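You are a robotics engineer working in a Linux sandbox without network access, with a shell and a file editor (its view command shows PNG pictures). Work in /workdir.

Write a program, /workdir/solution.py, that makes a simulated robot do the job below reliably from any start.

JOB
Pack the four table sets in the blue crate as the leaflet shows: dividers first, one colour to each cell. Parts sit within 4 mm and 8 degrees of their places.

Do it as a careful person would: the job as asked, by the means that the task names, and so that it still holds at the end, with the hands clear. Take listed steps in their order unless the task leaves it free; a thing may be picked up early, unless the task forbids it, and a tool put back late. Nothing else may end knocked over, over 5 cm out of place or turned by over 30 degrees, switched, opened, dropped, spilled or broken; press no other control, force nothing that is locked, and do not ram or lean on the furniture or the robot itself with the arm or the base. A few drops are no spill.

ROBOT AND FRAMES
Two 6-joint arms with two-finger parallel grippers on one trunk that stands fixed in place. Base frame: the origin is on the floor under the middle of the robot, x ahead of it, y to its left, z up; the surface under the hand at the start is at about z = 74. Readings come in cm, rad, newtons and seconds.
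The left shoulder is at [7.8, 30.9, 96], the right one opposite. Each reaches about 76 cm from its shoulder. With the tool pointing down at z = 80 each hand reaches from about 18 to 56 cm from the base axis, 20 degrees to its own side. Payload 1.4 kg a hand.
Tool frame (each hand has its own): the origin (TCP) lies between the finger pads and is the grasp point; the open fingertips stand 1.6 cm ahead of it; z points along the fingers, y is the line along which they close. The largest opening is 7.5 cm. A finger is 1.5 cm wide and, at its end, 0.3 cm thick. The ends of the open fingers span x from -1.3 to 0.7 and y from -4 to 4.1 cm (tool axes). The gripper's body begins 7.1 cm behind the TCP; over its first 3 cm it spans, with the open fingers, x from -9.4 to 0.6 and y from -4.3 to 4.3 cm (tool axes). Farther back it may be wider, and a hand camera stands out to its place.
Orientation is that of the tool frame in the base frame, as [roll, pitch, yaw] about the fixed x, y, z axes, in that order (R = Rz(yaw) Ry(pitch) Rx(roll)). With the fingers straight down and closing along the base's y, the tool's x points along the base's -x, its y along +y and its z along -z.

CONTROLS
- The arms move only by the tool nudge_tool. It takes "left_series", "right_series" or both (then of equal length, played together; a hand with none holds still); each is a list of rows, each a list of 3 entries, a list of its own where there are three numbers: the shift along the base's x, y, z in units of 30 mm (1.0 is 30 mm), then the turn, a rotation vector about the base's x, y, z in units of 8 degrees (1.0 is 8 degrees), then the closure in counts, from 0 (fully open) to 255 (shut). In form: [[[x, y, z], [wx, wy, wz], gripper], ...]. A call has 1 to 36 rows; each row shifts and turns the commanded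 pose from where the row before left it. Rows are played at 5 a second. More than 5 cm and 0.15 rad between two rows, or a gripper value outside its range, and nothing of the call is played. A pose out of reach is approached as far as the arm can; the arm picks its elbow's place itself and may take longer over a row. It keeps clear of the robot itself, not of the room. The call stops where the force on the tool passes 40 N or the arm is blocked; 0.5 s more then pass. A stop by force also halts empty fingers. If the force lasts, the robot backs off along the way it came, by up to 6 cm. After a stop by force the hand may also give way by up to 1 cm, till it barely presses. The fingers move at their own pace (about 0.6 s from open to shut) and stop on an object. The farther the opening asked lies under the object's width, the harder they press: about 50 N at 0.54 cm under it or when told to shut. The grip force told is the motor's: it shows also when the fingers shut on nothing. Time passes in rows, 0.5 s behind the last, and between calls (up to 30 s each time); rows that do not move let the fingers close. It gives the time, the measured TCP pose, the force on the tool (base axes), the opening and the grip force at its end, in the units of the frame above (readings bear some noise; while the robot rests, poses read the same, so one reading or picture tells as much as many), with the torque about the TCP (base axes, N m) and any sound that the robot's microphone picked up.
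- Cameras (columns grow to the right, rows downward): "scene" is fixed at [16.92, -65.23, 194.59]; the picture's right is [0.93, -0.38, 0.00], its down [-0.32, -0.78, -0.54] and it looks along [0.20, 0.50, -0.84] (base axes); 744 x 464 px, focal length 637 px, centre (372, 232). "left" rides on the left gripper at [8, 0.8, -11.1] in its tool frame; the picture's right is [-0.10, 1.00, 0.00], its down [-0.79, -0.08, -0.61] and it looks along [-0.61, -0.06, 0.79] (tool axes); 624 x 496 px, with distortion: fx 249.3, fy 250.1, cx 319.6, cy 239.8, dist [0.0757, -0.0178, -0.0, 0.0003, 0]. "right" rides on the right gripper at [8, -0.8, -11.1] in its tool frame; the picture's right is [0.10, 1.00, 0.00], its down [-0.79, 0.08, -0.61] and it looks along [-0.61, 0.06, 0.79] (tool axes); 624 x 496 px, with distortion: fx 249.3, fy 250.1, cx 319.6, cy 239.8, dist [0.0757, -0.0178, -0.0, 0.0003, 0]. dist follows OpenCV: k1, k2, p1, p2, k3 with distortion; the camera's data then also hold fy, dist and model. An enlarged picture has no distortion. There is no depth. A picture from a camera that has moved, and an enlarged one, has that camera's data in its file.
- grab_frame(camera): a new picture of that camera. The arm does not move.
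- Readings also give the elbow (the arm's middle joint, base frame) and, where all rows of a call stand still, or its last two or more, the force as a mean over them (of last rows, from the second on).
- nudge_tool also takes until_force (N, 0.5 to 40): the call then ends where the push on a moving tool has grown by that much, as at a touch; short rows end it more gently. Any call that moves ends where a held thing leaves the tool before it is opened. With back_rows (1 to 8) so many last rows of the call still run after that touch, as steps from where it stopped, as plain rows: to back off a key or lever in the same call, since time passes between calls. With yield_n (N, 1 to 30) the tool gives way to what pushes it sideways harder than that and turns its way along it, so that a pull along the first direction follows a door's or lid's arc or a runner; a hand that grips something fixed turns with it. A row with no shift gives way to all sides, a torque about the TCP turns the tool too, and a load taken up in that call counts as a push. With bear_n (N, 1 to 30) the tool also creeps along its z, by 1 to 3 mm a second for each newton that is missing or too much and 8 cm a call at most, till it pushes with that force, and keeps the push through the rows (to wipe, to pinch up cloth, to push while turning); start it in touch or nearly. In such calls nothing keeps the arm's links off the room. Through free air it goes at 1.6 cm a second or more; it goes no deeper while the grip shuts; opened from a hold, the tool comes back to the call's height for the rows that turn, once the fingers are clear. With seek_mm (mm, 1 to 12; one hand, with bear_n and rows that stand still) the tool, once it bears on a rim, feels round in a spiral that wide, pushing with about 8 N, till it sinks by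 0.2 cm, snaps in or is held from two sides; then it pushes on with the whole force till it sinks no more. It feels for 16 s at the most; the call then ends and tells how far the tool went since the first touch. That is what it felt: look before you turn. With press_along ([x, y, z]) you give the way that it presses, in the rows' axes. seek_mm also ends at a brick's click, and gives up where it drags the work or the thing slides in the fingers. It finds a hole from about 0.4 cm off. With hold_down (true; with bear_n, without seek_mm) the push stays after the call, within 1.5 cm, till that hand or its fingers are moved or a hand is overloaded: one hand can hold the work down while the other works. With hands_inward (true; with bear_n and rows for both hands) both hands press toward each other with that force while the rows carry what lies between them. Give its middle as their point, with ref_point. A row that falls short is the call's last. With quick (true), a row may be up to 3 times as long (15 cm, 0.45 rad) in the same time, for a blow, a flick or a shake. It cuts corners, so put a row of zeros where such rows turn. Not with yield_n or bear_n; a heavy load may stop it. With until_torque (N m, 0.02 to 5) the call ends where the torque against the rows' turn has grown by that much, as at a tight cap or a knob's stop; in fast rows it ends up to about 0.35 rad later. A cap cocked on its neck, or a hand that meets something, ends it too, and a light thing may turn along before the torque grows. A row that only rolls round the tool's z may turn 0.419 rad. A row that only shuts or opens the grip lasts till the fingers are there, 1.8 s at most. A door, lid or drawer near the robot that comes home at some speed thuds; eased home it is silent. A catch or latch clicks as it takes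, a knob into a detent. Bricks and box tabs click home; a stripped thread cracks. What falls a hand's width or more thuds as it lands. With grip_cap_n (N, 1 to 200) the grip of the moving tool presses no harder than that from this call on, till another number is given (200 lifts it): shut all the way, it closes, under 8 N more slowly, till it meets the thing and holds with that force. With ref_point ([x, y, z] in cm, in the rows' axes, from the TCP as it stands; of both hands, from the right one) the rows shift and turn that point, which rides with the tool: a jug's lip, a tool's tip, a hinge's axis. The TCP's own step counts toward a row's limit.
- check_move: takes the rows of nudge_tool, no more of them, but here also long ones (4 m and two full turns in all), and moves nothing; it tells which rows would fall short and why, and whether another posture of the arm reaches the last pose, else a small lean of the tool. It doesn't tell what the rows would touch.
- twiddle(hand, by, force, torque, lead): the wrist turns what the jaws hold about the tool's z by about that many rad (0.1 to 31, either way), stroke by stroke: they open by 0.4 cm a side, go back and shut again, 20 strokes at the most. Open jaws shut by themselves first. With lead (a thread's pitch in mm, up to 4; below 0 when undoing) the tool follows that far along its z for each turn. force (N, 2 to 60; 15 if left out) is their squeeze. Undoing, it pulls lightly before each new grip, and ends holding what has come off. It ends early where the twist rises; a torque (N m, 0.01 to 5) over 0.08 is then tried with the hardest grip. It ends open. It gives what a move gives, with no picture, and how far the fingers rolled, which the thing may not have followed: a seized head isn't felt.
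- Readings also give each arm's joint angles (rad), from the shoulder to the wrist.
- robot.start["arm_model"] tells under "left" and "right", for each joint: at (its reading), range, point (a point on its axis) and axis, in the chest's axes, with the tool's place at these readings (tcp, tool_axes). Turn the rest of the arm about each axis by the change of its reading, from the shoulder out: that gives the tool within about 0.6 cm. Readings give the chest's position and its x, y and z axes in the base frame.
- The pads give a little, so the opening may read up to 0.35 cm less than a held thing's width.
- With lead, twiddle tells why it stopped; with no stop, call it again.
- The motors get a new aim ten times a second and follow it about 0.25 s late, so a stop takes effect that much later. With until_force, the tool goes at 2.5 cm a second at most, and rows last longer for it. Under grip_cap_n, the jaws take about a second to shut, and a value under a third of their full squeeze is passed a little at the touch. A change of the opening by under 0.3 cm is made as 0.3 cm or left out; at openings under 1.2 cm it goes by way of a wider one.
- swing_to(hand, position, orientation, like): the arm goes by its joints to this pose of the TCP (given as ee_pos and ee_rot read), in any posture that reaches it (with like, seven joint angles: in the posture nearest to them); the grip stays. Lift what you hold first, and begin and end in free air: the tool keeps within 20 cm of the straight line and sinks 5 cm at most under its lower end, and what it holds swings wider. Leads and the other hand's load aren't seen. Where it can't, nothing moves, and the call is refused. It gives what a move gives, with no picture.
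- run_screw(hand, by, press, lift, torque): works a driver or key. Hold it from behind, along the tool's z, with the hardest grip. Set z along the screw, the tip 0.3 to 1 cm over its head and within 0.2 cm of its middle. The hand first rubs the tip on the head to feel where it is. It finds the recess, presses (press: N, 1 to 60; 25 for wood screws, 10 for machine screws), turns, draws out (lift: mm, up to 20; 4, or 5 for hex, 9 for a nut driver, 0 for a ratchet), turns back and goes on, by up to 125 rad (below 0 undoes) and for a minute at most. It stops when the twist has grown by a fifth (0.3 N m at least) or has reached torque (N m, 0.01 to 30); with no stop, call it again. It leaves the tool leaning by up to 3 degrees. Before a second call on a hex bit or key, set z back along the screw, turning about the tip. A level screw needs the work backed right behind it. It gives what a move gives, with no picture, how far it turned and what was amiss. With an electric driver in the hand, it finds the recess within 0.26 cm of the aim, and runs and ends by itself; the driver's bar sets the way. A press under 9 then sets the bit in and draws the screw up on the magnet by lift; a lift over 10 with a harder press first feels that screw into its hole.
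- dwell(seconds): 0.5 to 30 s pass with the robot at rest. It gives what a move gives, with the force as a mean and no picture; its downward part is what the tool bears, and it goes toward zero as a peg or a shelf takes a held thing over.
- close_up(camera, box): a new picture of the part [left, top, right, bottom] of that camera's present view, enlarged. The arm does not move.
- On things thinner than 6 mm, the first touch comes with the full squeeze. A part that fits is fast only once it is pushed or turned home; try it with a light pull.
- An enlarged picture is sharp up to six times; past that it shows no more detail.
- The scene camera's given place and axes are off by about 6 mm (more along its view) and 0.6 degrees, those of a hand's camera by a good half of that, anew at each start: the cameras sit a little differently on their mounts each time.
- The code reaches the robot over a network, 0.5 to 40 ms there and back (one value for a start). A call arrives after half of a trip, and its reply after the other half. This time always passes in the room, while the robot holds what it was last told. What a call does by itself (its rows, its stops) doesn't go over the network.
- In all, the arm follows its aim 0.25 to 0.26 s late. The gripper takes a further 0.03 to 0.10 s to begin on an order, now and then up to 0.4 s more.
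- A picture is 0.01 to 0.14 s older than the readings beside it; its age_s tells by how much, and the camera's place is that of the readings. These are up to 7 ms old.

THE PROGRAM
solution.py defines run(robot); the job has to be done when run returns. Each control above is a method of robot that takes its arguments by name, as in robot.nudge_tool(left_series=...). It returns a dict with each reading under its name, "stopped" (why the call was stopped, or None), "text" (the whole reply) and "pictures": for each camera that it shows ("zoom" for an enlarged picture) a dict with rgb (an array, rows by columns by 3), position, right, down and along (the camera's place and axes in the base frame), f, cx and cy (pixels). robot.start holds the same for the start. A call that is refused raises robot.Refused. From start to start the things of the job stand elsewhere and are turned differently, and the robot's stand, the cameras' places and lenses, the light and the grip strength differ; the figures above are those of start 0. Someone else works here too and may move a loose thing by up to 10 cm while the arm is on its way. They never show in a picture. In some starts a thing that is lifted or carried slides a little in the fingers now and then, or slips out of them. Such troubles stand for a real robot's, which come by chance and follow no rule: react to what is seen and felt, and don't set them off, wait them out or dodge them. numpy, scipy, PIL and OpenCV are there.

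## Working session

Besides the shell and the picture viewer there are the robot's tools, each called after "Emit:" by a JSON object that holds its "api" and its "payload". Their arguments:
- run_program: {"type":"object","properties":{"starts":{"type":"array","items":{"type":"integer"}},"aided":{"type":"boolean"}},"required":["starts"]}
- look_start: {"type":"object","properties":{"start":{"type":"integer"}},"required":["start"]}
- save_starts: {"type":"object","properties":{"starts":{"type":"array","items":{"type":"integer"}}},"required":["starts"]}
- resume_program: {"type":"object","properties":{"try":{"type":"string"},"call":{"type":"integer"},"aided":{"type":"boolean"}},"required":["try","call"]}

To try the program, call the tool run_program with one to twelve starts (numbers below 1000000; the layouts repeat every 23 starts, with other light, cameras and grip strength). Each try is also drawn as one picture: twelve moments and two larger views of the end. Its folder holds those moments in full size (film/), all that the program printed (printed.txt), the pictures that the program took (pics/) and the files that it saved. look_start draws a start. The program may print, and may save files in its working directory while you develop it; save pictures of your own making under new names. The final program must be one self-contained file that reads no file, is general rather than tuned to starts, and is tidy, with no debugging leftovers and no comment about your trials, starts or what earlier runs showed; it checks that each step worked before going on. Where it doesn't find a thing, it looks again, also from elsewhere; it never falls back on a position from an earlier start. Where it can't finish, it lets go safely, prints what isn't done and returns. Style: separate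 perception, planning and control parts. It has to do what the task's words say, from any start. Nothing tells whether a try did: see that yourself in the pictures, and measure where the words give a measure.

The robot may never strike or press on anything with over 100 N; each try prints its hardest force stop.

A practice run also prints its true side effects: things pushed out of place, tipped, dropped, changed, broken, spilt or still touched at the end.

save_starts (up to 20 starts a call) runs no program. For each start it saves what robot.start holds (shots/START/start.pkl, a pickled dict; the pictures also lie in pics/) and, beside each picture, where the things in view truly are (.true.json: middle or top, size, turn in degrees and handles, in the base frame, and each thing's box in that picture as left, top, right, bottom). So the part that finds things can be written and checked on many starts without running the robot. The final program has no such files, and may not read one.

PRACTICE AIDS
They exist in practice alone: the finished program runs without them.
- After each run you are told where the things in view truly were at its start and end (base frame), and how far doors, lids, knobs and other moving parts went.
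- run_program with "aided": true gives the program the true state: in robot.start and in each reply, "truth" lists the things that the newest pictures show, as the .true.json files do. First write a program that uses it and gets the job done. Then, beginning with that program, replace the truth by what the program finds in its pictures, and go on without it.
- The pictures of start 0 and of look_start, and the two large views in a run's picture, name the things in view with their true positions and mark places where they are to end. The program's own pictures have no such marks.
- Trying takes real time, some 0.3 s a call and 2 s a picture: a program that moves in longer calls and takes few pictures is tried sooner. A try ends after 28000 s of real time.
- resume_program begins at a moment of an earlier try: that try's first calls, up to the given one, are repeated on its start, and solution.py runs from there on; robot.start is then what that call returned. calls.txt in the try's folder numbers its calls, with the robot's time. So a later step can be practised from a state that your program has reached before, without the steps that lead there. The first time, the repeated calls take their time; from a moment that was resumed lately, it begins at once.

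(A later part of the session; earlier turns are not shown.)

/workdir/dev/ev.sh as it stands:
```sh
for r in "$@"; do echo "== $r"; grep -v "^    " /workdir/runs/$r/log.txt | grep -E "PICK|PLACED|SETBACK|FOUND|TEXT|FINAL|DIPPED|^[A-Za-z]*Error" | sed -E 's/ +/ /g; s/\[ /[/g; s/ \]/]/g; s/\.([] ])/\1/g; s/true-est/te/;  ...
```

Emit:
{"api": "run_program", "payload": {"starts": [212,214,216,218,220,223,225,227]}}

```text
start 212: the program ran to its end; ended at 1427 s after 909 calls; force stops 0; side effects: none; picture: runs/030_start212/film.png
truly, at the start (base frame, cm): blue crate middle [49.5, 22.0, 76.3], turned -90.0 degrees; yellow divider middle [60.8, -10.1, 76.5], turned -91.0 degrees; red divider middle [64.1, -10.1, 76.5], turned -91.0 degrees; white side dish middle [39.7, 59.2, 75.6], turned -90.0 degrees; white soup bowl middle [39.0, -0.1, 76.7], turned -91.0 degrees; white tasting cup middle [62.5, 63.5, 77.2], turned -90.0 degrees; white soup spoon middle [37.0, -22.4, 80.7], turned -91.0 degrees; green side dish middle [39.7, 45.7, 75.6], turned -90.0 degrees; green soup bowl middle [38.7, -11.9, 76.7], turned -91.0 degrees; green tasting cup middle [62.5, 55.7, 77.2], turned -90.0 degrees; green soup spoon middle [42.6, -22.5, 80.7], turned -91.0 degrees; white side dish middle [52.2, 59.2, 75.6], turned -90.0 degrees; white soup bowl middle [50.9, -12.2, 76.7], turned -91.0 degrees; white tasting cup middle [62.5, 40.1, 77.2], turned -90.0 degrees; white soup spoon middle [48.2, -22.6, 80.7], turned -91.0 degrees; green side dish middle [52.2, 45.7, 75.6], turned -90.0 degrees
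truly, at the end (base frame, cm): blue crate middle [49.5, 22.0, 76.3], turned -90.0 degrees; yellow divider middle [49.5, 22.0, 76.5], turned -90.0 degrees; red divider middle [49.5, 22.0, 76.5], turned 0.0 degrees; white side dish middle [43.0, 28.5, 75.6], turned -179.0 degrees; white soup bowl middle [43.1, 28.6, 77.2], turned -48.0 degrees; white tasting cup middle [43.1, 28.5, 78.5], turned -120.0 degrees; white soup spoon middle [38.1, 33.4, 80.7], turned 45.0 degrees; green side dish middle [55.8, 28.4, 75.6], turned -121.0 degrees; green soup bowl middle [43.1, 15.5, 77.2], turned 25.0 degrees; green tasting cup middle [42.9, 15.4, 78.5], turned -105.0 degrees; green soup spoon middle [60.8, 33.4, 80.7], turned -44.0 degrees; white side dish middle [56.0, 15.6, 75.6], turned -106.0 degrees; white soup bowl middle [56.1, 15.6, 77.2], turned -93.0 degrees; white tasting cup middle [55.9, 15.5, 78.5], turned -136.0 degrees; white soup spoon middle [60.9, 10.7, 80.7], turned -135.0 degrees; green side dish middle [43.2, 15.6, 75.6], turned -76.0 degrees
Setback: the left hand has met something.
All parts are packed.
real 2510 s cpu 89

start 214: the program ran to its end; ended at 1313 s after 820 calls; force stops 0; side effects: none; picture: runs/030_start214/film.png
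truly, at the start (base frame, cm): blue crate middle [49.5, 27.0, 76.3], turned -90.0 degrees; yellow divider middle [61.6, -3.9, 76.5], turned -91.0 degrees; red divider middle [64.9, -3.9, 76.5], turned -91.0 degrees; white side dish middle [39.7, 64.2, 75.6], turned -90.0 degrees; white soup bowl middle [39.6, 5.8, 76.7], turned -91.0 degrees; white tasting cup middle [62.5, 68.5, 77.2], turned -90.0 degrees; white soup spoon middle [38.0, -16.4, 80.7], turned -91.0 degrees; green side dish middle [39.7, 50.7, 75.6], turned -90.0 degrees; green soup bowl middle [39.5, -6.0, 76.7], turned -91.0 degrees; green tasting cup middle [62.5, 60.7, 77.2], turned -90.0 degrees; green soup spoon middle [43.6, -16.5, 80.7], turned -91.0 degrees; white side dish middle [52.2, 64.2, 75.6], turned -90.0 degrees; white soup bowl middle [51.7, -6.1, 76.7], turned -91.0 degrees; white tasting cup middle [62.5, 45.1, 77.2], turned -90.0 degrees; white soup spoon middle [49.2, -16.5, 80.7], turned -91.0 degrees; green side dish middle [52.2, 50.7, 75.6], turned -90.0 degrees
truly, at the end (base frame, cm): blue crate middle [49.5, 27.0, 76.3], turned -90.0 degrees; yellow divider middle [49.5, 27.0, 76.5], turned -90.0 degrees; red divider middle [49.6, 27.0, 76.5], turned 0.0 degrees; white side dish middle [56.2, 20.7, 75.6], turned -110.0 degrees; white soup bowl middle [43.1, 33.6, 77.2], turned -48.0 degrees; white tasting cup middle [43.1, 33.6, 78.5], turned 92.0 degrees; white soup spoon middle [37.0, -16.6, 80.7], turned -93.0 degrees; green side dish middle [43.0, 20.5, 75.6], turned -78.0 degrees; green soup bowl middle [55.7, 33.6, 77.2], turned 11.0 degrees; green tasting cup middle [43.1, 20.4, 78.5], turned -90.0 degrees; green soup spoon middle [42.6, -16.9, 80.7],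 turned -93.0 degrees; white side dish middle [43.0, 33.5, 75.6], turned -180.0 degrees; white soup bowl middle [56.2, 20.7, 77.2], turned -92.0 degrees; white tasting cup middle [56.0, 20.6, 78.5], turned -45.0 degrees; white soup spoon middle [48.1, -17.1, 80.7], turned -93.0 degrees; green side dish middle [55.9, 33.7, 75.6], turned -89.0 degrees
Setback: the left hand has met something.
Setback: the fingers missed the green spoon.
Setback: the green spoon is not where it was.
Setback: the left hand has met something.
Setback: the left hand has met something.
Setback: the left hand has met something.
Setback: the left hand has met something.
Not packed: green spoon, white spoon, white spoon, green spoon.
real 2184 s cpu 83

start 216: the program ran to its end; ended at 812 s after 498 calls; force stops 7, the hardest at 40 N; side effects: sets lower is still touched; sets dish1 is still touched; sets upper is still touched; picture: runs/030_start216/film.png
truly, at the start (base frame, cm): blue crate middle [43.6, 11.9, 76.3], turned -90.0 degrees; yellow divider middle [54.7, -19.4, 76.5], turned -90.0 degrees; red divider middle [58.0, -19.4, 76.5], turned -90.0 degrees; white side dish middle [34.7, 49.2, 75.6], turned -90.0 degrees; white soup bowl middle [32.6, -10.0, 76.7], turned -90.0 degrees; white tasting cup middle [57.5, 53.5, 77.2], turned -90.0 degrees; white soup spoon middle [31.3, -32.3, 80.7], turned -90.0 degrees; green side dish middle [32.5, 32.9, 75.6], turned -6.0 degrees; green soup bowl middle [32.7, -21.8, 76.7], turned -90.0 degrees; green tasting cup middle [57.5, 45.7, 77.2], turned -90.0 degrees; green soup spoon middle [36.9, -32.3, 80.7], turned -90.0 degrees; white side dish middle [47.2, 49.2, 75.6], turned -90.0 degrees; white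 soup bowl middle [44.9, -21.8, 76.7], turned -90.0 degrees; white tasting cup middle [57.5, 30.1, 77.2], turned -90.0 degrees; white soup spoon middle [42.5, -32.3, 80.7], turned -90.0 degrees; green side dish middle [47.2, 35.7, 75.6], turned -90.0 degrees
truly, at the end (base frame, cm): blue crate middle [44.7, 12.1, 76.3], turned -92.0 degrees; yellow divider middle [50.4, 12.1, 79.0], turned -59.0 degrees; red divider middle [50.4, 12.1, 79.1], turned -126.0 degrees; white side dish middle [51.1, 5.3, 75.6], turned -153.0 degrees; white soup bowl middle [38.5, 18.7, 77.2], turned -1.0 degrees; white tasting cup middle [57.5, 53.5, 77.2], turned -90.0 degrees; white soup spoon middle [31.3, -32.3, 80.7], turned -90.0 degrees; green side dish middle [51.9, 18.7, 75.7], turned -10.0 degrees; green soup bowl middle [32.7, -21.8, 76.7], turned -90.0 degrees; green tasting cup middle [57.5, 45.7, 77.2], turned -90.0 degrees; green soup spoon middle [36.9, -32.3, 80.7], turned -90.0 degrees; white side dish middle [38.3, 18.8, 75.6], turned 103.0 degrees; white soup bowl middle [44.9, -21.8, 76.7], turned -90.0 degrees; white tasting cup middle [57.5, 30.1, 77.2], turned -90.0 degrees; white soup spoon middle [42.5, -32.3, 80.7], turned -90.0 degrees; green side dish middle [37.9, 5.9, 75.6], turned 162.0 degrees
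Setback: the green dish is not where it was.
Setback: the left hand has met something.
Setback: stopped in row 15 (left hand): the force on the tool passed its limit at 40 N (the readings are from after the stop); the commanded pose is now the measured one.
Setback: stopped in row 7 (left hand): the held thing left the tool; the commanded pose is now the measured one.
Setback: the left hand has met something.
Setback: the left hand has met something.
on.py", line 2672, in <lambda>
    orig = getattr(cls, name); setattr(cls, name, lambda *a, **k: f(orig, *a, **k))
                                                                  ~^^^^^^^^^^^^^^^
  File "solution.py", line 2737, in _
    if _S['sb'] > _MAXSB: raise RuntimeError('too many setbacks')
                          ^^^^^^^^^^^^^^^^^^^^^^^^^^^^^^^^^^^^^^^
RuntimeError: too many setbacks

real 1429 s cpu 53

start 218: the program ran to its end; ended at 1734 s after 1064 calls; force stops 0; side effects: none; picture: runs/030_start218/film.png
truly, at the start (base frame, cm): blue crate middle [49.5, 27.0, 76.3], turned -90.0 degrees; yellow divider middle [61.2, -4.3, 76.5], turned -90.0 degrees; red divider middle [64.5, -4.4, 76.5], turned -90.0 degrees; white side dish middle [39.7, 64.2, 75.6], turned -90.0 degrees; white soup bowl middle [39.2, 5.3, 76.7], turned -90.0 degrees; white tasting cup middle [62.5, 68.5, 77.2], turned -90.0 degrees; white soup spoon middle [37.6, -17.0, 80.7], turned -90.0 degrees; green side dish middle [39.7, 50.7, 75.6], turned -90.0 degrees; green soup bowl middle [39.1, -6.5, 76.7], turned -90.0 degrees; green tasting cup middle [62.5, 60.7, 77.2], turned -90.0 degrees; green soup spoon middle [43.2, -17.0, 80.7], turned -90.0 degrees; white side dish middle [52.2, 64.2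, 75.6], turned -90.0 degrees; white soup bowl middle [51.3, -6.6, 76.7], turned -90.0 degrees; white tasting cup middle [62.5, 45.1, 77.2], turned -90.0 degrees; white soup spoon middle [48.8, -17.0, 80.7], turned -90.0 degrees; green side dish middle [52.2, 50.7, 75.6], turned -90.0 degrees
truly, at the end (base frame, cm): blue crate middle [49.5, 27.0, 76.3], turned -90.0 degrees; yellow divider middle [49.5, 27.0, 76.5], turned -90.0 degrees; red divider middle [49.5, 27.0, 76.5], turned 0.0 degrees; white side dish middle [43.1, 33.5, 75.6], turned -162.0 degrees; white soup bowl middle [43.0, 33.6, 77.2], turned -43.0 degrees; white tasting cup middle [55.8, 20.8, 78.5], turned 151.0 degrees; white soup spoon middle [38.2, 38.3, 80.7], turned 47.0 degrees; green side dish middle [56.1, 33.5, 75.6], turned -56.0 degrees; green soup bowl middle [56.1, 33.5, 77.2], turned -17.0 degrees; green tasting cup middle [43.0, 20.4, 78.5], turned 17.0 degrees; green soup spoon middle [60.7, 38.4, 80.7], turned -41.0 degrees; white side dish middle [55.9, 20.6, 75.6], turned -136.0 degrees; white soup bowl middle [56.0, 20.6, 77.2], turned -79.0 degrees; white tasting cup middle [43.0, 33.5, 78.5], turned -44.0 degrees; white soup spoon middle [60.8, 15.7, 80.7], turned -135.0 degrees; green side dish middle [42.9, 20.5, 75.6], turned -179.0 degrees
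Setback: the red divider has stuck.
Setback: the left hand has met something.
Setback: the red divider is not where it was.
All parts are packed.
real 2858 s cpu 100

start 220: the program ran to its end; ended at 1557 s after 920 calls; force stops 0; side effects: none; picture: runs/030_start220/film.png
truly, at the start (base frame, cm): blue crate middle [44.5, 22.0, 76.3], turned -90.0 degrees; yellow divider middle [56.2, -8.9, 76.5], turned -88.0 degrees; red divider middle [59.5, -8.8, 76.5], turned -88.0 degrees; white side dish middle [34.7, 59.2, 75.6], turned -90.0 degrees; white soup bowl middle [33.9, -0.1, 76.7], turned -88.0 degrees; white tasting cup middle [57.5, 63.5, 77.2], turned -90.0 degrees; white soup spoon middle [33.1, -22.4, 80.7], turned -88.0 degrees; green side dish middle [34.7, 45.7, 75.6], turned -90.0 degrees; green soup bowl middle [34.3, -11.9, 76.7], turned -88.0 degrees; green tasting cup middle [57.5, 55.7, 77.2], turned -90.0 degrees; green soup spoon middle [38.7, -22.2, 80.7], turned -88.0 degrees; white side dish middle [47.2, 59.2, 75.6], turned -90.0 degrees; white soup bowl middle [46.4, -11.5, 76.7], turned -88.0 degrees; white tasting cup middle [57.5, 40.1, 77.2], turned -90.0 degrees; white soup spoon middle [44.3, -22.1, 80.7], turned -88.0 degrees; green side dish middle [47.2, 45.7, 75.6], turned -90.0 degrees
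truly, at the end (base frame, cm): blue crate middle [42.0, 17.3, 77.0], turned -117.0 degrees; yellow divider middle [41.9, 17.4, 77.2], turned -117.0 degrees; red divider middle [41.9, 17.4, 77.2], turned -27.0 degrees; white side dish middle [39.1, 26.3, 75.9], turned 65.0 degrees; white soup bowl middle [36.9, 63.1, 76.7], turned 44.0 degrees; white tasting cup middle [38.8, 26.8, 78.8], turned 120.0 degrees; white soup spoon middle [36.9, 32.8, 80.8], turned 18.0 degrees; green side dish middle [50.6, 20.4, 76.2], turned 163.0 degrees; green soup bowl middle [50.7, 21.0, 77.8], turned -12.0 degrees; green tasting cup middle [51.1, 21.6, 79.0], turned -134.0 degrees; green soup spoon middle [26.7, 12.5, 81.6], turned 108.0 degrees; white side dish middle [44.1, 9.8, 76.8], turned -137.0 degrees; white soup bowl middle [38.7, 26.2, 77.6], turned -55.0 degrees; white tasting cup middle [49.2, 61.9, 77.2], turned -50.0 degrees; white soup spoon middle [47.0, 2.6, 82.0], turned -162.0 degrees; green side dish middle [33.1, 14.5, 76.4], turned -9.0 degrees
Setback: the left hand has met something.
Setback: stopped in row 13 (left hand): the held thing left the tool; the commanded pose is now the measured one.
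Setback: stopped in row 10 (left hand): the held thing left the tool; the commanded pose is now the measured one.
Setback: the left hand has met something.
Setback: the left hand has met something.
Setback: the left hand has met something.
Setback: the left hand has met something.
Setback: the left hand has met something.
Setback: the left hand has met something.
Setback: the left hand has met something.
Setback: the left hand has met something.
Setback: stopped in row 8 (left hand): the held thing left the tool; the commanded pose is now the measured one.
Not packed: white dish, white bowl, green bowl, white cup.
real 2771 s cpu 86

start 223: the program ran to its end; ended at 275 s after 119 calls; force stops 0; side effects: none; picture: runs/030_start223/film.png
truly, at the start (base frame, cm): blue crate middle [54.4, 26.9, 76.3], turned -90.0 degrees; yellow divider middle [60.3, -5.0, 76.5], turned -90.0 degrees; red divider middle [63.6, -5.0, 76.5], turned -90.0 degrees; white side dish middle [39.7, 64.2, 75.6], turned -90.0 degrees; white soup bowl middle [38.4, 4.7, 76.7], turned -90.0 degrees; white tasting cup middle [62.5, 68.5, 77.2], turned -90.0 degrees; white soup spoon middle [36.7, -17.6, 80.7], turned -90.0 degrees; green side dish middle [39.7, 50.7, 75.6], turned -90.0 degrees; green soup bowl middle [38.3, -7.1, 76.7], turned -90.0 degrees; green tasting cup middle [62.5, 60.7, 77.2], turned -90.0 degrees; green soup spoon middle [42.3, -17.7, 80.7], turned -90.0 degrees; white side dish middle [52.2, 64.2, 75.6], turned -90.0 degrees; white soup bowl middle [50.5, -7.2, 76.7], turned -90.0 degrees; white tasting cup middle [62.5, 45.1, 77.2], turned -90.0 degrees; white soup spoon middle [47.9, -17.7, 80.7], turned -90.0 degrees; green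 side dish middle [52.2, 50.7, 75.6], turned -90.0 degrees
truly, at the end (base frame, cm): blue crate middle [54.4, 26.9, 76.3], turned -90.0 degrees; yellow divider middle [60.3, -5.0, 76.5], turned -90.0 degrees; red divider middle [63.6, -5.0, 76.5], turned -90.0 degrees; white side dish middle [39.7, 64.2, 75.6], turned -90.0 degrees; white soup bowl middle [38.4, 4.7, 76.7], turned -90.0 degrees; white tasting cup middle [62.5, 68.5, 77.2], turned -90.0 degrees; white soup spoon middle [36.7, -17.6, 80.7], turned -90.0 degrees; green side dish middle [39.7, 50.7, 75.6], turned -90.0 degrees; green soup bowl middle [38.3, -7.1, 76.7], turned -90.0 degrees; green tasting cup middle [62.5, 60.7, 77.2], turned -90.0 degrees; green soup spoon middle [42.3, -17.7, 80.7], turned -90.0 degrees; white side dish middle [52.2, 64.2, 75.6], turned -90.0 degrees; white soup bowl middle [50.5, -7.2, 76.7], turned -90.0 degrees; white tasting cup middle [62.5, 45.1, 77.2], turned -90.0 degrees; white soup spoon middle [47.9, -17.7, 80.7], turned -90.0 degrees; green side dish middle [52.2, 50.7, 75.6], turned -90.0 degrees
Setback: no yellow divider is within reach.
Setback: no yellow divider is within reach.
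Setback: no yellow divider is within reach.
Setback: no yellow divider is within reach.
Setback: no yellow divider is within reach.
Setback: no yellow divider is within reach.
Setback: no yellow divider is within reach.
Setback: no yellow divider is within reach.
Not packed: yellow divider, red divider, green dish, white dish, white dish, green dish, green bowl, white bowl, white bowl, green bowl, green cup, white cup, white cup, green cup, green spoon, white spoon, white spoon, green spoon.
real 471 s cpu 73

start 225: the program ran to its end; ended at 1670 s after 1012 calls; force stops 0; side effects: none; picture: runs/030_start225/film.png
truly, at the start (base frame, cm): blue crate middle [39.5, 12.0, 76.3], turned -90.0 degrees; yellow divider middle [52.2, -18.8, 76.5], turned -88.0 degrees; red divider middle [55.5, -18.7, 76.5], turned -88.0 degrees; white side dish middle [29.7, 49.2, 75.6], turned -90.0 degrees; white soup bowl middle [29.9, -10.0, 76.7], turned -88.0 degrees; white tasting cup middle [52.5, 53.5, 77.2], turned -90.0 degrees; white soup spoon middle [29.2, -32.4, 80.7], turned -88.0 degrees; green side dish middle [29.7, 35.7, 75.6], turned -90.0 degrees; green soup bowl middle [30.3, -21.8, 76.7], turned -88.0 degrees; green tasting cup middle [52.5, 45.7, 77.2], turned -90.0 degrees; green soup spoon middle [34.8, -32.2, 80.7], turned -88.0 degrees; white side dish middle [42.2, 49.2, 75.6], turned -90.0 degrees; white soup bowl middle [42.5, -21.4, 76.7], turned -88.0 degrees; white tasting cup middle [52.5, 30.1, 77.2], turned -90.0 degrees; white soup spoon middle [40.4, -32.0, 80.7], turned -88.0 degrees; green side dish middle [42.2, 35.7, 75.6], turned -90.0 degrees
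truly, at the end (base frame, cm): blue crate middle [39.6, 11.7, 76.3], turned -89.0 degrees; yellow divider middle [39.6, 11.7, 76.5], turned -89.0 degrees; red divider middle [39.6, 11.6, 76.5], turned -179.0 degrees; white side dish middle [33.0, 18.0, 75.6], turned 165.0 degrees; white soup bowl middle [46.0, 5.3, 77.2], turned -179.0 degrees; white tasting cup middle [33.0, 18.0, 78.5], turned 15.0 degrees; white soup spoon middle [28.1, 22.8, 80.7], turned 45.0 degrees; green side dish middle [33.2, 5.1, 75.6], turned -106.0 degrees; green soup bowl middle [33.0, 5.0, 77.2], turned 30.0 degrees; green tasting cup middle [32.9, 5.0, 78.5], turned -44.0 degrees; green soup spoon middle [28.4, 0.3, 80.7], turned 136.0 degrees; white side dish middle [46.1, 5.2, 75.6], turned -90.0 degrees; white soup bowl middle [33.1, 18.0, 77.2], turned -9.0 degrees; white tasting cup middle [46.1, 5.2, 78.5], turned -76.0 degrees; white soup spoon middle [51.1, 0.4, 80.7], turned -134.0 degrees; green side dish middle [45.8, 18.3, 75.6], turned -93.0 degrees
Setback: the left hand has met something.
Setback: the white cup is not where it was.
All parts are packed.
real 2792 s cpu 100

start 227: the program ran to its end; ended at 1564 s after 976 calls; force stops 0; side effects: none; picture: runs/030_start227/film.png
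truly, at the start (base frame, cm): blue crate middle [49.5, 22.0, 76.3], turned -90.0 degrees; yellow divider middle [61.5, -9.0, 76.5], turned -90.0 degrees; red divider middle [64.8, -9.0, 76.5], turned -90.0 degrees; white side dish middle [39.7, 59.2, 75.6], turned -90.0 degrees; white soup bowl middle [39.5, 0.5, 76.7], turned -90.0 degrees; white tasting cup middle [62.5, 63.5, 77.2], turned -90.0 degrees; white soup spoon middle [38.0, -21.8, 80.7], turned -90.0 degrees; green side dish middle [38.7, 42.3, 75.6], turned 96.0 degrees; green soup bowl middle [39.5, -11.3, 76.7], turned -90.0 degrees; green tasting cup middle [62.5, 55.7, 77.2], turned -90.0 degrees; green soup spoon middle [43.6, -21.8, 80.7], turned -90.0 degrees; white side dish middle [52.2, 59.2, 75.6], turned -90.0 degrees; white soup bowl middle [51.7, -11.3, 76.7], turned -90.0 degrees; white tasting cup middle [62.5, 40.1, 77.2], turned -90.0 degrees; white soup spoon middle [49.2, -21.8, 80.7], turned -90.0 degrees; green side dish middle [52.2, 45.7, 75.6], turned -90.0 degrees
truly, at the end (base frame, cm): blue crate middle [49.5, 22.0, 76.3], turned -90.0 degrees; yellow divider middle [49.5, 22.0, 76.5], turned -90.0 degrees; red divider middle [49.5, 22.0, 76.5], turned 0.0 degrees; white side dish middle [56.1, 15.5, 75.6], turned -127.0 degrees; white soup bowl middle [56.0, 15.7, 77.2], turned -37.0 degrees; white tasting cup middle [43.0, 28.3, 78.5], turned 90.0 degrees; white soup spoon middle [38.1, 33.3, 80.7], turned 45.0 degrees; green side dish middle [42.9, 15.4, 75.6], turned -153.0 degrees; green soup bowl middle [56.0, 28.7, 77.2], turned -50.0 degrees; green tasting cup middle [55.8, 28.8, 78.5], turned -178.0 degrees; green soup spoon middle [60.8, 33.3, 80.7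], turned -44.0 degrees; white side dish middle [43.1, 28.6, 75.6], turned -60.0 degrees; white soup bowl middle [43.0, 28.4, 77.2], turned -149.0 degrees; white tasting cup middle [56.1, 15.6, 78.5], turned -134.0 degrees; white soup spoon middle [60.9, 10.7, 80.7], turned -135.0 degrees; green side dish middle [55.9, 28.5, 75.6], turned -91.0 degrees
All parts are packed.
real 2709 s cpu 94
```

```bash
cd /workdir; sh dev/ev.sh 030_start223 | cut -c1-150 | head -5; for s in 212 214 216 218 220 225 227; do sh dev/ev.sh 030_start$s | sed -E 's/ stag \[[^]]*\]//; s/ elbow/ e/g; s/stopped in row [0-9]+ \((left|right) hand\): //; s/; the commanded.*//; s/\(the readings.*//' | grep -E "^==|SETBACK|dis[0-9]+ . c[2-9]" | cut -c1-150; done
```

```text
== 030_start223
44 FOUND 19 {}
44 SETBACK no yellow divider is within reach
54 FOUND 19 {}
54 SETBACK no yellow divider is within reach
== 030_start212
193 PICK wdis7 l c3.3 off0.5 tilt38 lean7 e1.72 | 216 PLACED wdis7 [-0.3 -0.3 -0.1] tilt0.0 misfit0.11 
266 PICK gdis1 l c3.0 off0.5 tilt38 lean7 e1.69 | 290 PLACED gdis1 [-1.3 -0.8 -0] tilt0.1 misfit0.39 
317 PICK gdis2 l c2.4 off-0.5 tilt33 lean-33 e1.84 | 321 SETBACK the left hand has met something
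765 PICK wdis3 l c3.8 off0.5 tilt38 lean7 e1.49 | 788 PLACED wdis3 [0.2 0.6 0.1] tilt0.1 misfit0.16 
== 030_start214
226 PICK wdis7 l c2.8 off0.5 tilt38 lean7 e1.75 | 256 PLACED wdis7 [0.2 0.7 -0.1] tilt0.1 misfit0.20 
312 PICK gdis2 l c2.8 off0.5 tilt38 lean7 e1.65 | 336 PLACED gdis2 [-0.4 1.5 -0] tilt0.1 misfit0.40 
357 PICK gdis1 l c2.6 off-0.5 tilt33 lean-33 e1.77 | 363 SETBACK the left hand has met something
700 PICK gspo13 l c0.0 off0.3 tilt6 lean3 e1.82 | 709 SETBACK the fingers missed the green spoon
714 PICK gspo13 l c0.0 off0.3 tilt33 lean3 e2.34 | 721 SETBACK the green spoon is not where it was
765 PICK gspo18 l c2.4 off-0.8 tilt61 lean0 e1.03 | 770 SETBACK the left hand has met something
775 PICK gspo18 l c3.1 off-0.8 tilt64 lean0 e0.91 | 788 SETBACK the left hand has met something
793 PICK gspo18 l c3.9 off-0.8 tilt61 lean0 e1.02 | 798 SETBACK the left hand has met something
803 PICK gspo18 l c3.7 off-0.8 tilt64 lean-0 e0.97 | 814 SETBACK the left hand has met something
== 030_start216
136 PICK gdis1 l c0.2 off-0.5 tilt33 lean-33 e1.80 | 142 SETBACK the green dish is not where it was
183 PICK gdis18 l c2.5 off0.5 tilt33 lean33 e2.35 | 189 SETBACK the left hand has met something
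197 SETBACK the force on the tool passed its limit at 40 N 
200 SETBACK the force on the tool passed its limit at 40 N 
203 SETBACK the force on the tool passed its limit at 40 N 
206 SETBACK the force on the tool passed its limit at 40 N 
217 SETBACK the held thing left the tool
290 PICK wdis8 l c2.8 off0.5 tilt38 lean7 e1.80 | 314 PLACED wdis8 [-0.8 -0.7 -0] tilt0.0 misfit0.26 
416 PICK gdis18 l c3.2 off0.5 tilt38 lean4 e1.85 | 468 PLACED gdis18 [2.9 -4.5 0] tilt0.2 misfit1.33 
469 PICK gdis18 l c2.4 off0.5 tilt38 lean33 e1.12 | 471 SETBACK the left hand has met something
474 SETBACK the force on the tool passed its limit at 40 N 
477 SETBACK the force on the tool passed its limit at 40 N 
480 SETBACK the force on the tool passed its limit at 40 N 
481 PICK gdis18 l c2.4 off0.5 tilt38 lean33 e1.12 | 488 SETBACK the left hand has met something
492 PICK gdis18 l c3.1 off0.5 tilt38 lean9 e1.84 | 498 SETBACK the left hand has met something
== 030_start218
90 PICK rdiv14 l c8.1 off-10.4 tilt35 lean16 e0.83 | 106 SETBACK the red divider has stuck
110 PICK rdiv14 l c8.5 off-10.4 tilt35 lean15 e0.79 | 112 SETBACK the left hand has met something
116 PICK rdiv14 l c8.5 off-10.4 tilt35 lean15 e0.79 | 122 SETBACK the red divider is not where it was
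251 PICK gdis11 l c3.4 off0.5 tilt38 lean7 e1.75 | 280 PLACED gdis11 [1.3 0.5 -0.1] tilt0.1 misfit0.33 
306 PICK wdis17 l c3.8 off0.5 tilt38 lean7 e2.37 | 329 PLACED wdis17 [1.1 -0.3 -0.2] tilt0.0 misfit0.30 
858 PICK wdis15 l c4.0 off-0.5 tilt33 lean-7 e1.54 | 887 PLACED wdis15 [-0.1 0.4 -0] tilt0.1 misfit0.11 
== 030_start220
258 PICK wdis8 l c2.9 off0.5 tilt38 lean7 e1.94 | 281 PLACED wdis8 [-0.8 0.9 -0.1] tilt0.1 misfit0.30 
309 PICK gdis0 l c4.1 off-0.5 tilt38 lean-7 e1.99 | 337 PLACED gdis0 [-0.9 0 -0.2] tilt0.1 misfit0.24 
359 PICK gdis1 l c3.2 off0.5 tilt38 lean7 e1.13 | 384 PLACED gdis1 [-2 2.1 0] tilt0.1 misfit0.72 
385 PICK wbow9 l c0.0 off-0.7 tilt15 lean-14 e1.16 | 396 SETBACK the left hand has met something
527 SETBACK the held thing left the tool
837 PICK wdis4 l c3.8 off0.5 tilt38 lean7 e1.72 | 848 TEXT the held thing left the tool
848 SETBACK the held thing left the tool
863 PICK wdis19 l c1.3 off0.5 tilt45 lean28 e1.06 | 875 SETBACK the left hand has met something
880 SETBACK the left hand has met something
885 SETBACK the left hand has met something
890 SETBACK the left hand has met something
895 SETBACK the left hand has met something
900 SETBACK the left hand has met something
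906 SETBACK the left hand has met something
911 SETBACK the left hand has met something
916 SETBACK the held thing left the tool
== 030_start225
164 PICK gdis5 l c2.6 off-0.5 tilt33 lean-33 e2.34 | 170 SETBACK the left hand has met something
196 PICK wdis3 l c2.8 off0.5 tilt38 lean7 e1.98 | 220 PLACED wdis3 [0.3 -0.9 -0] tilt0.0 misfit0.23 
272 PICK gdis6 l c3.1 off0.5 tilt45 lean6 e2.22 | 296 PLACED gdis6 [-1.7 1 -0.2] tilt0.2 misfit0.49 
779 PICK wdis1 r c4.2 off0.5 tilt38 lean7 e1.27 | 808 PLACED wdis1 [-0.1 -0.3 0.1] tilt0.1 misfit0.10 
906 PICK wcup0 l c0.0 off-0.5 tilt12 lean-0 e2.26 | 912 SETBACK the white cup is not where it was
== 030_start227
200 PICK wdis1 l c3.4 off0.5 tilt38 lean6 e2.19 | 223 PLACED wdis1 [0.5 1.5 0] tilt0.1 misfit0.40 
269 PICK gdis5 l c4.2 off-0.5 tilt38 lean-7 e1.64 | 295 PLACED gdis5 [-1.4 -1 -0.1] tilt0.1 misfit0.44 
327 PICK gdis0 l c3.1 off-0.5 tilt38 lean-7 e1.54 | 349 PLACED gdis0 [-0.5 -0 0.1] tilt0.1 misfit0.14 
816 PICK wdis12 l c3.6 off-0.5 tilt38 lean-7 e1.42 | 851 PLACED wdis12 [1.3 -0.3 0.1] tilt0.1 misfit0.34 
```

```bash
cd /workdir && ls && wc -l src/*.py && cat dev/build.sh && cat dev/ev.sh && cat dev/lg.sh && cat dev/rp.py && tail -30 runs/030_start223/printed.txt | cut -c1-220
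```

```text
dev
pics
runs
shots
solution.py
src
src_v1
src_v2
src_v3
src_v4
src_v5
src_v6
src_v7
src_v8
src_v9
start0
   173 src/a_base.py
   233 src/b_shapes.py
   434 src/c_perception.py
   588 src/d_world.py
   527 src/e_planning.py
   178 src/f_control.py
   513 src/g_task.py
   121 src/z_dev.py
  2767 total
cd /workdir; if [ "$1" = final ]; then cat src/[a-y]_*.py > solution.py; else cat src/[a-z]_*.py $1 > solution.py; fi; python3 -c "import solution"; wc -l solution.py
for r in "$@"; do echo "== $r"; grep -v "^    " /workdir/runs/$r/log.txt | grep -E "PICK|PLACED|SETBACK|FOUND|TEXT|FINAL|DIPPED|^[A-Za-z]*Error" | sed -E 's/ +/ /g; s/\[ /[/g; s/ \]/]/g; s/\.([] ])/\1/g; s/true-est/te/; s/(FOUND [0-9]+).*MISSING/\1/; s/(PICK [a-z0-9]+ .)[a-z]+ cost ([0-9.]+) \[[^]]*\]/\1 c\2/; s/ (off|tilt|lean|elbow|misfit) / \1/g' | cut -d' ' -f2,4- | cut -c1-230 | awk '/PICK|DIPPED/{printf "%s | ",$0; next}{print}'; done
awk -v a=$2 -v b=$3 '$1>=a&&$1<=b' /workdir/runs/$1/log.txt | sed -E 's/ +/ /g; s/\[ /[/g; s/ \]/]/g; s/\.([] ])/\1/g; s/ dq \[[^]]*\]//; s/look True/L/; s/true-est/te/' | cut -d' ' -f2,4- | grep -v -E "move . \[-?0(\.[0-2][0-9]?)? -?0(\.[0-2][0-9]?)? -?0(\.[01][0-9]?)?\]" | cut -c1-${4:-190}
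exec(open('/workdir/dev/h.py').read())
class _U(pickle.Unpickler):
    def find_class(s,m,n):
        return globals()[n] if n in globals() and not m.startswith(('numpy','scipy','coll')) else super().find_class(m,n)
def load(run,name):
    run='/workdir/runs/'+run
    w,vs,extra=_U(open(f'{run}/{name}.pkl','rb')).load()
    for t in w.things: t.shape=SHAPES.get(t.kind) or DIVIDERS[t.colour]
    for t in w.things: vars(t).setdefault('conviction',math.inf)
    vars(w).setdefault('mishaps',[])
    files=sorted(glob.glob(run+'/pics/*zoom.png'),key=lambda f:int(f.split('/')[-1].split('_')[0])); V=[]
    for k,n,cam,pose,robot in vs:
        v=View(cam,loadpic(files[k]),pose,robot); v.n=n; V.append(v)
    return w,V,extra
def overlay(w,view,k=1,gain=1.3,extra=[]):
    it=[]
    for t,P,c in [(t,t.pose,(255,0,255)) for t in w.things]+[(t,P,(0,255,255)) for t,P in extra]:
        pose=inverse(view.pose)@P
        o=visible_outline(view,t,pose,w.blockers(view,t,pose)); it.append((apply(pose,o.points),c,''))
    im=draw(view,it,k,gain); cv2.putText(im,str(getattr(view,'n','')),(5,20),0,.7,(0,255,255),2); return im
def CUP(wall,rim=(2.75,5.65)): SHAPES['cup']=Vessel(wall,rim)
Setback: no yellow divider is within reach.
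Setback: no yellow divider is within reach.
Setback: no yellow divider is within reach.
Setback: no yellow divider is within reach.
Setback: no yellow divider is within reach.
Setback: no yellow divider is within reach.
Setback: no yellow divider is within reach.
Setback: no yellow divider is within reach.
Not packed: yellow divider, red divider, green dish, white dish, white dish, green dish, green bowl, white bowl, white bowl, green bowl, green cup, white cup, white cup, green cup, green spoon, white spoon, white spoon, 
real 471 s cpu 73
```

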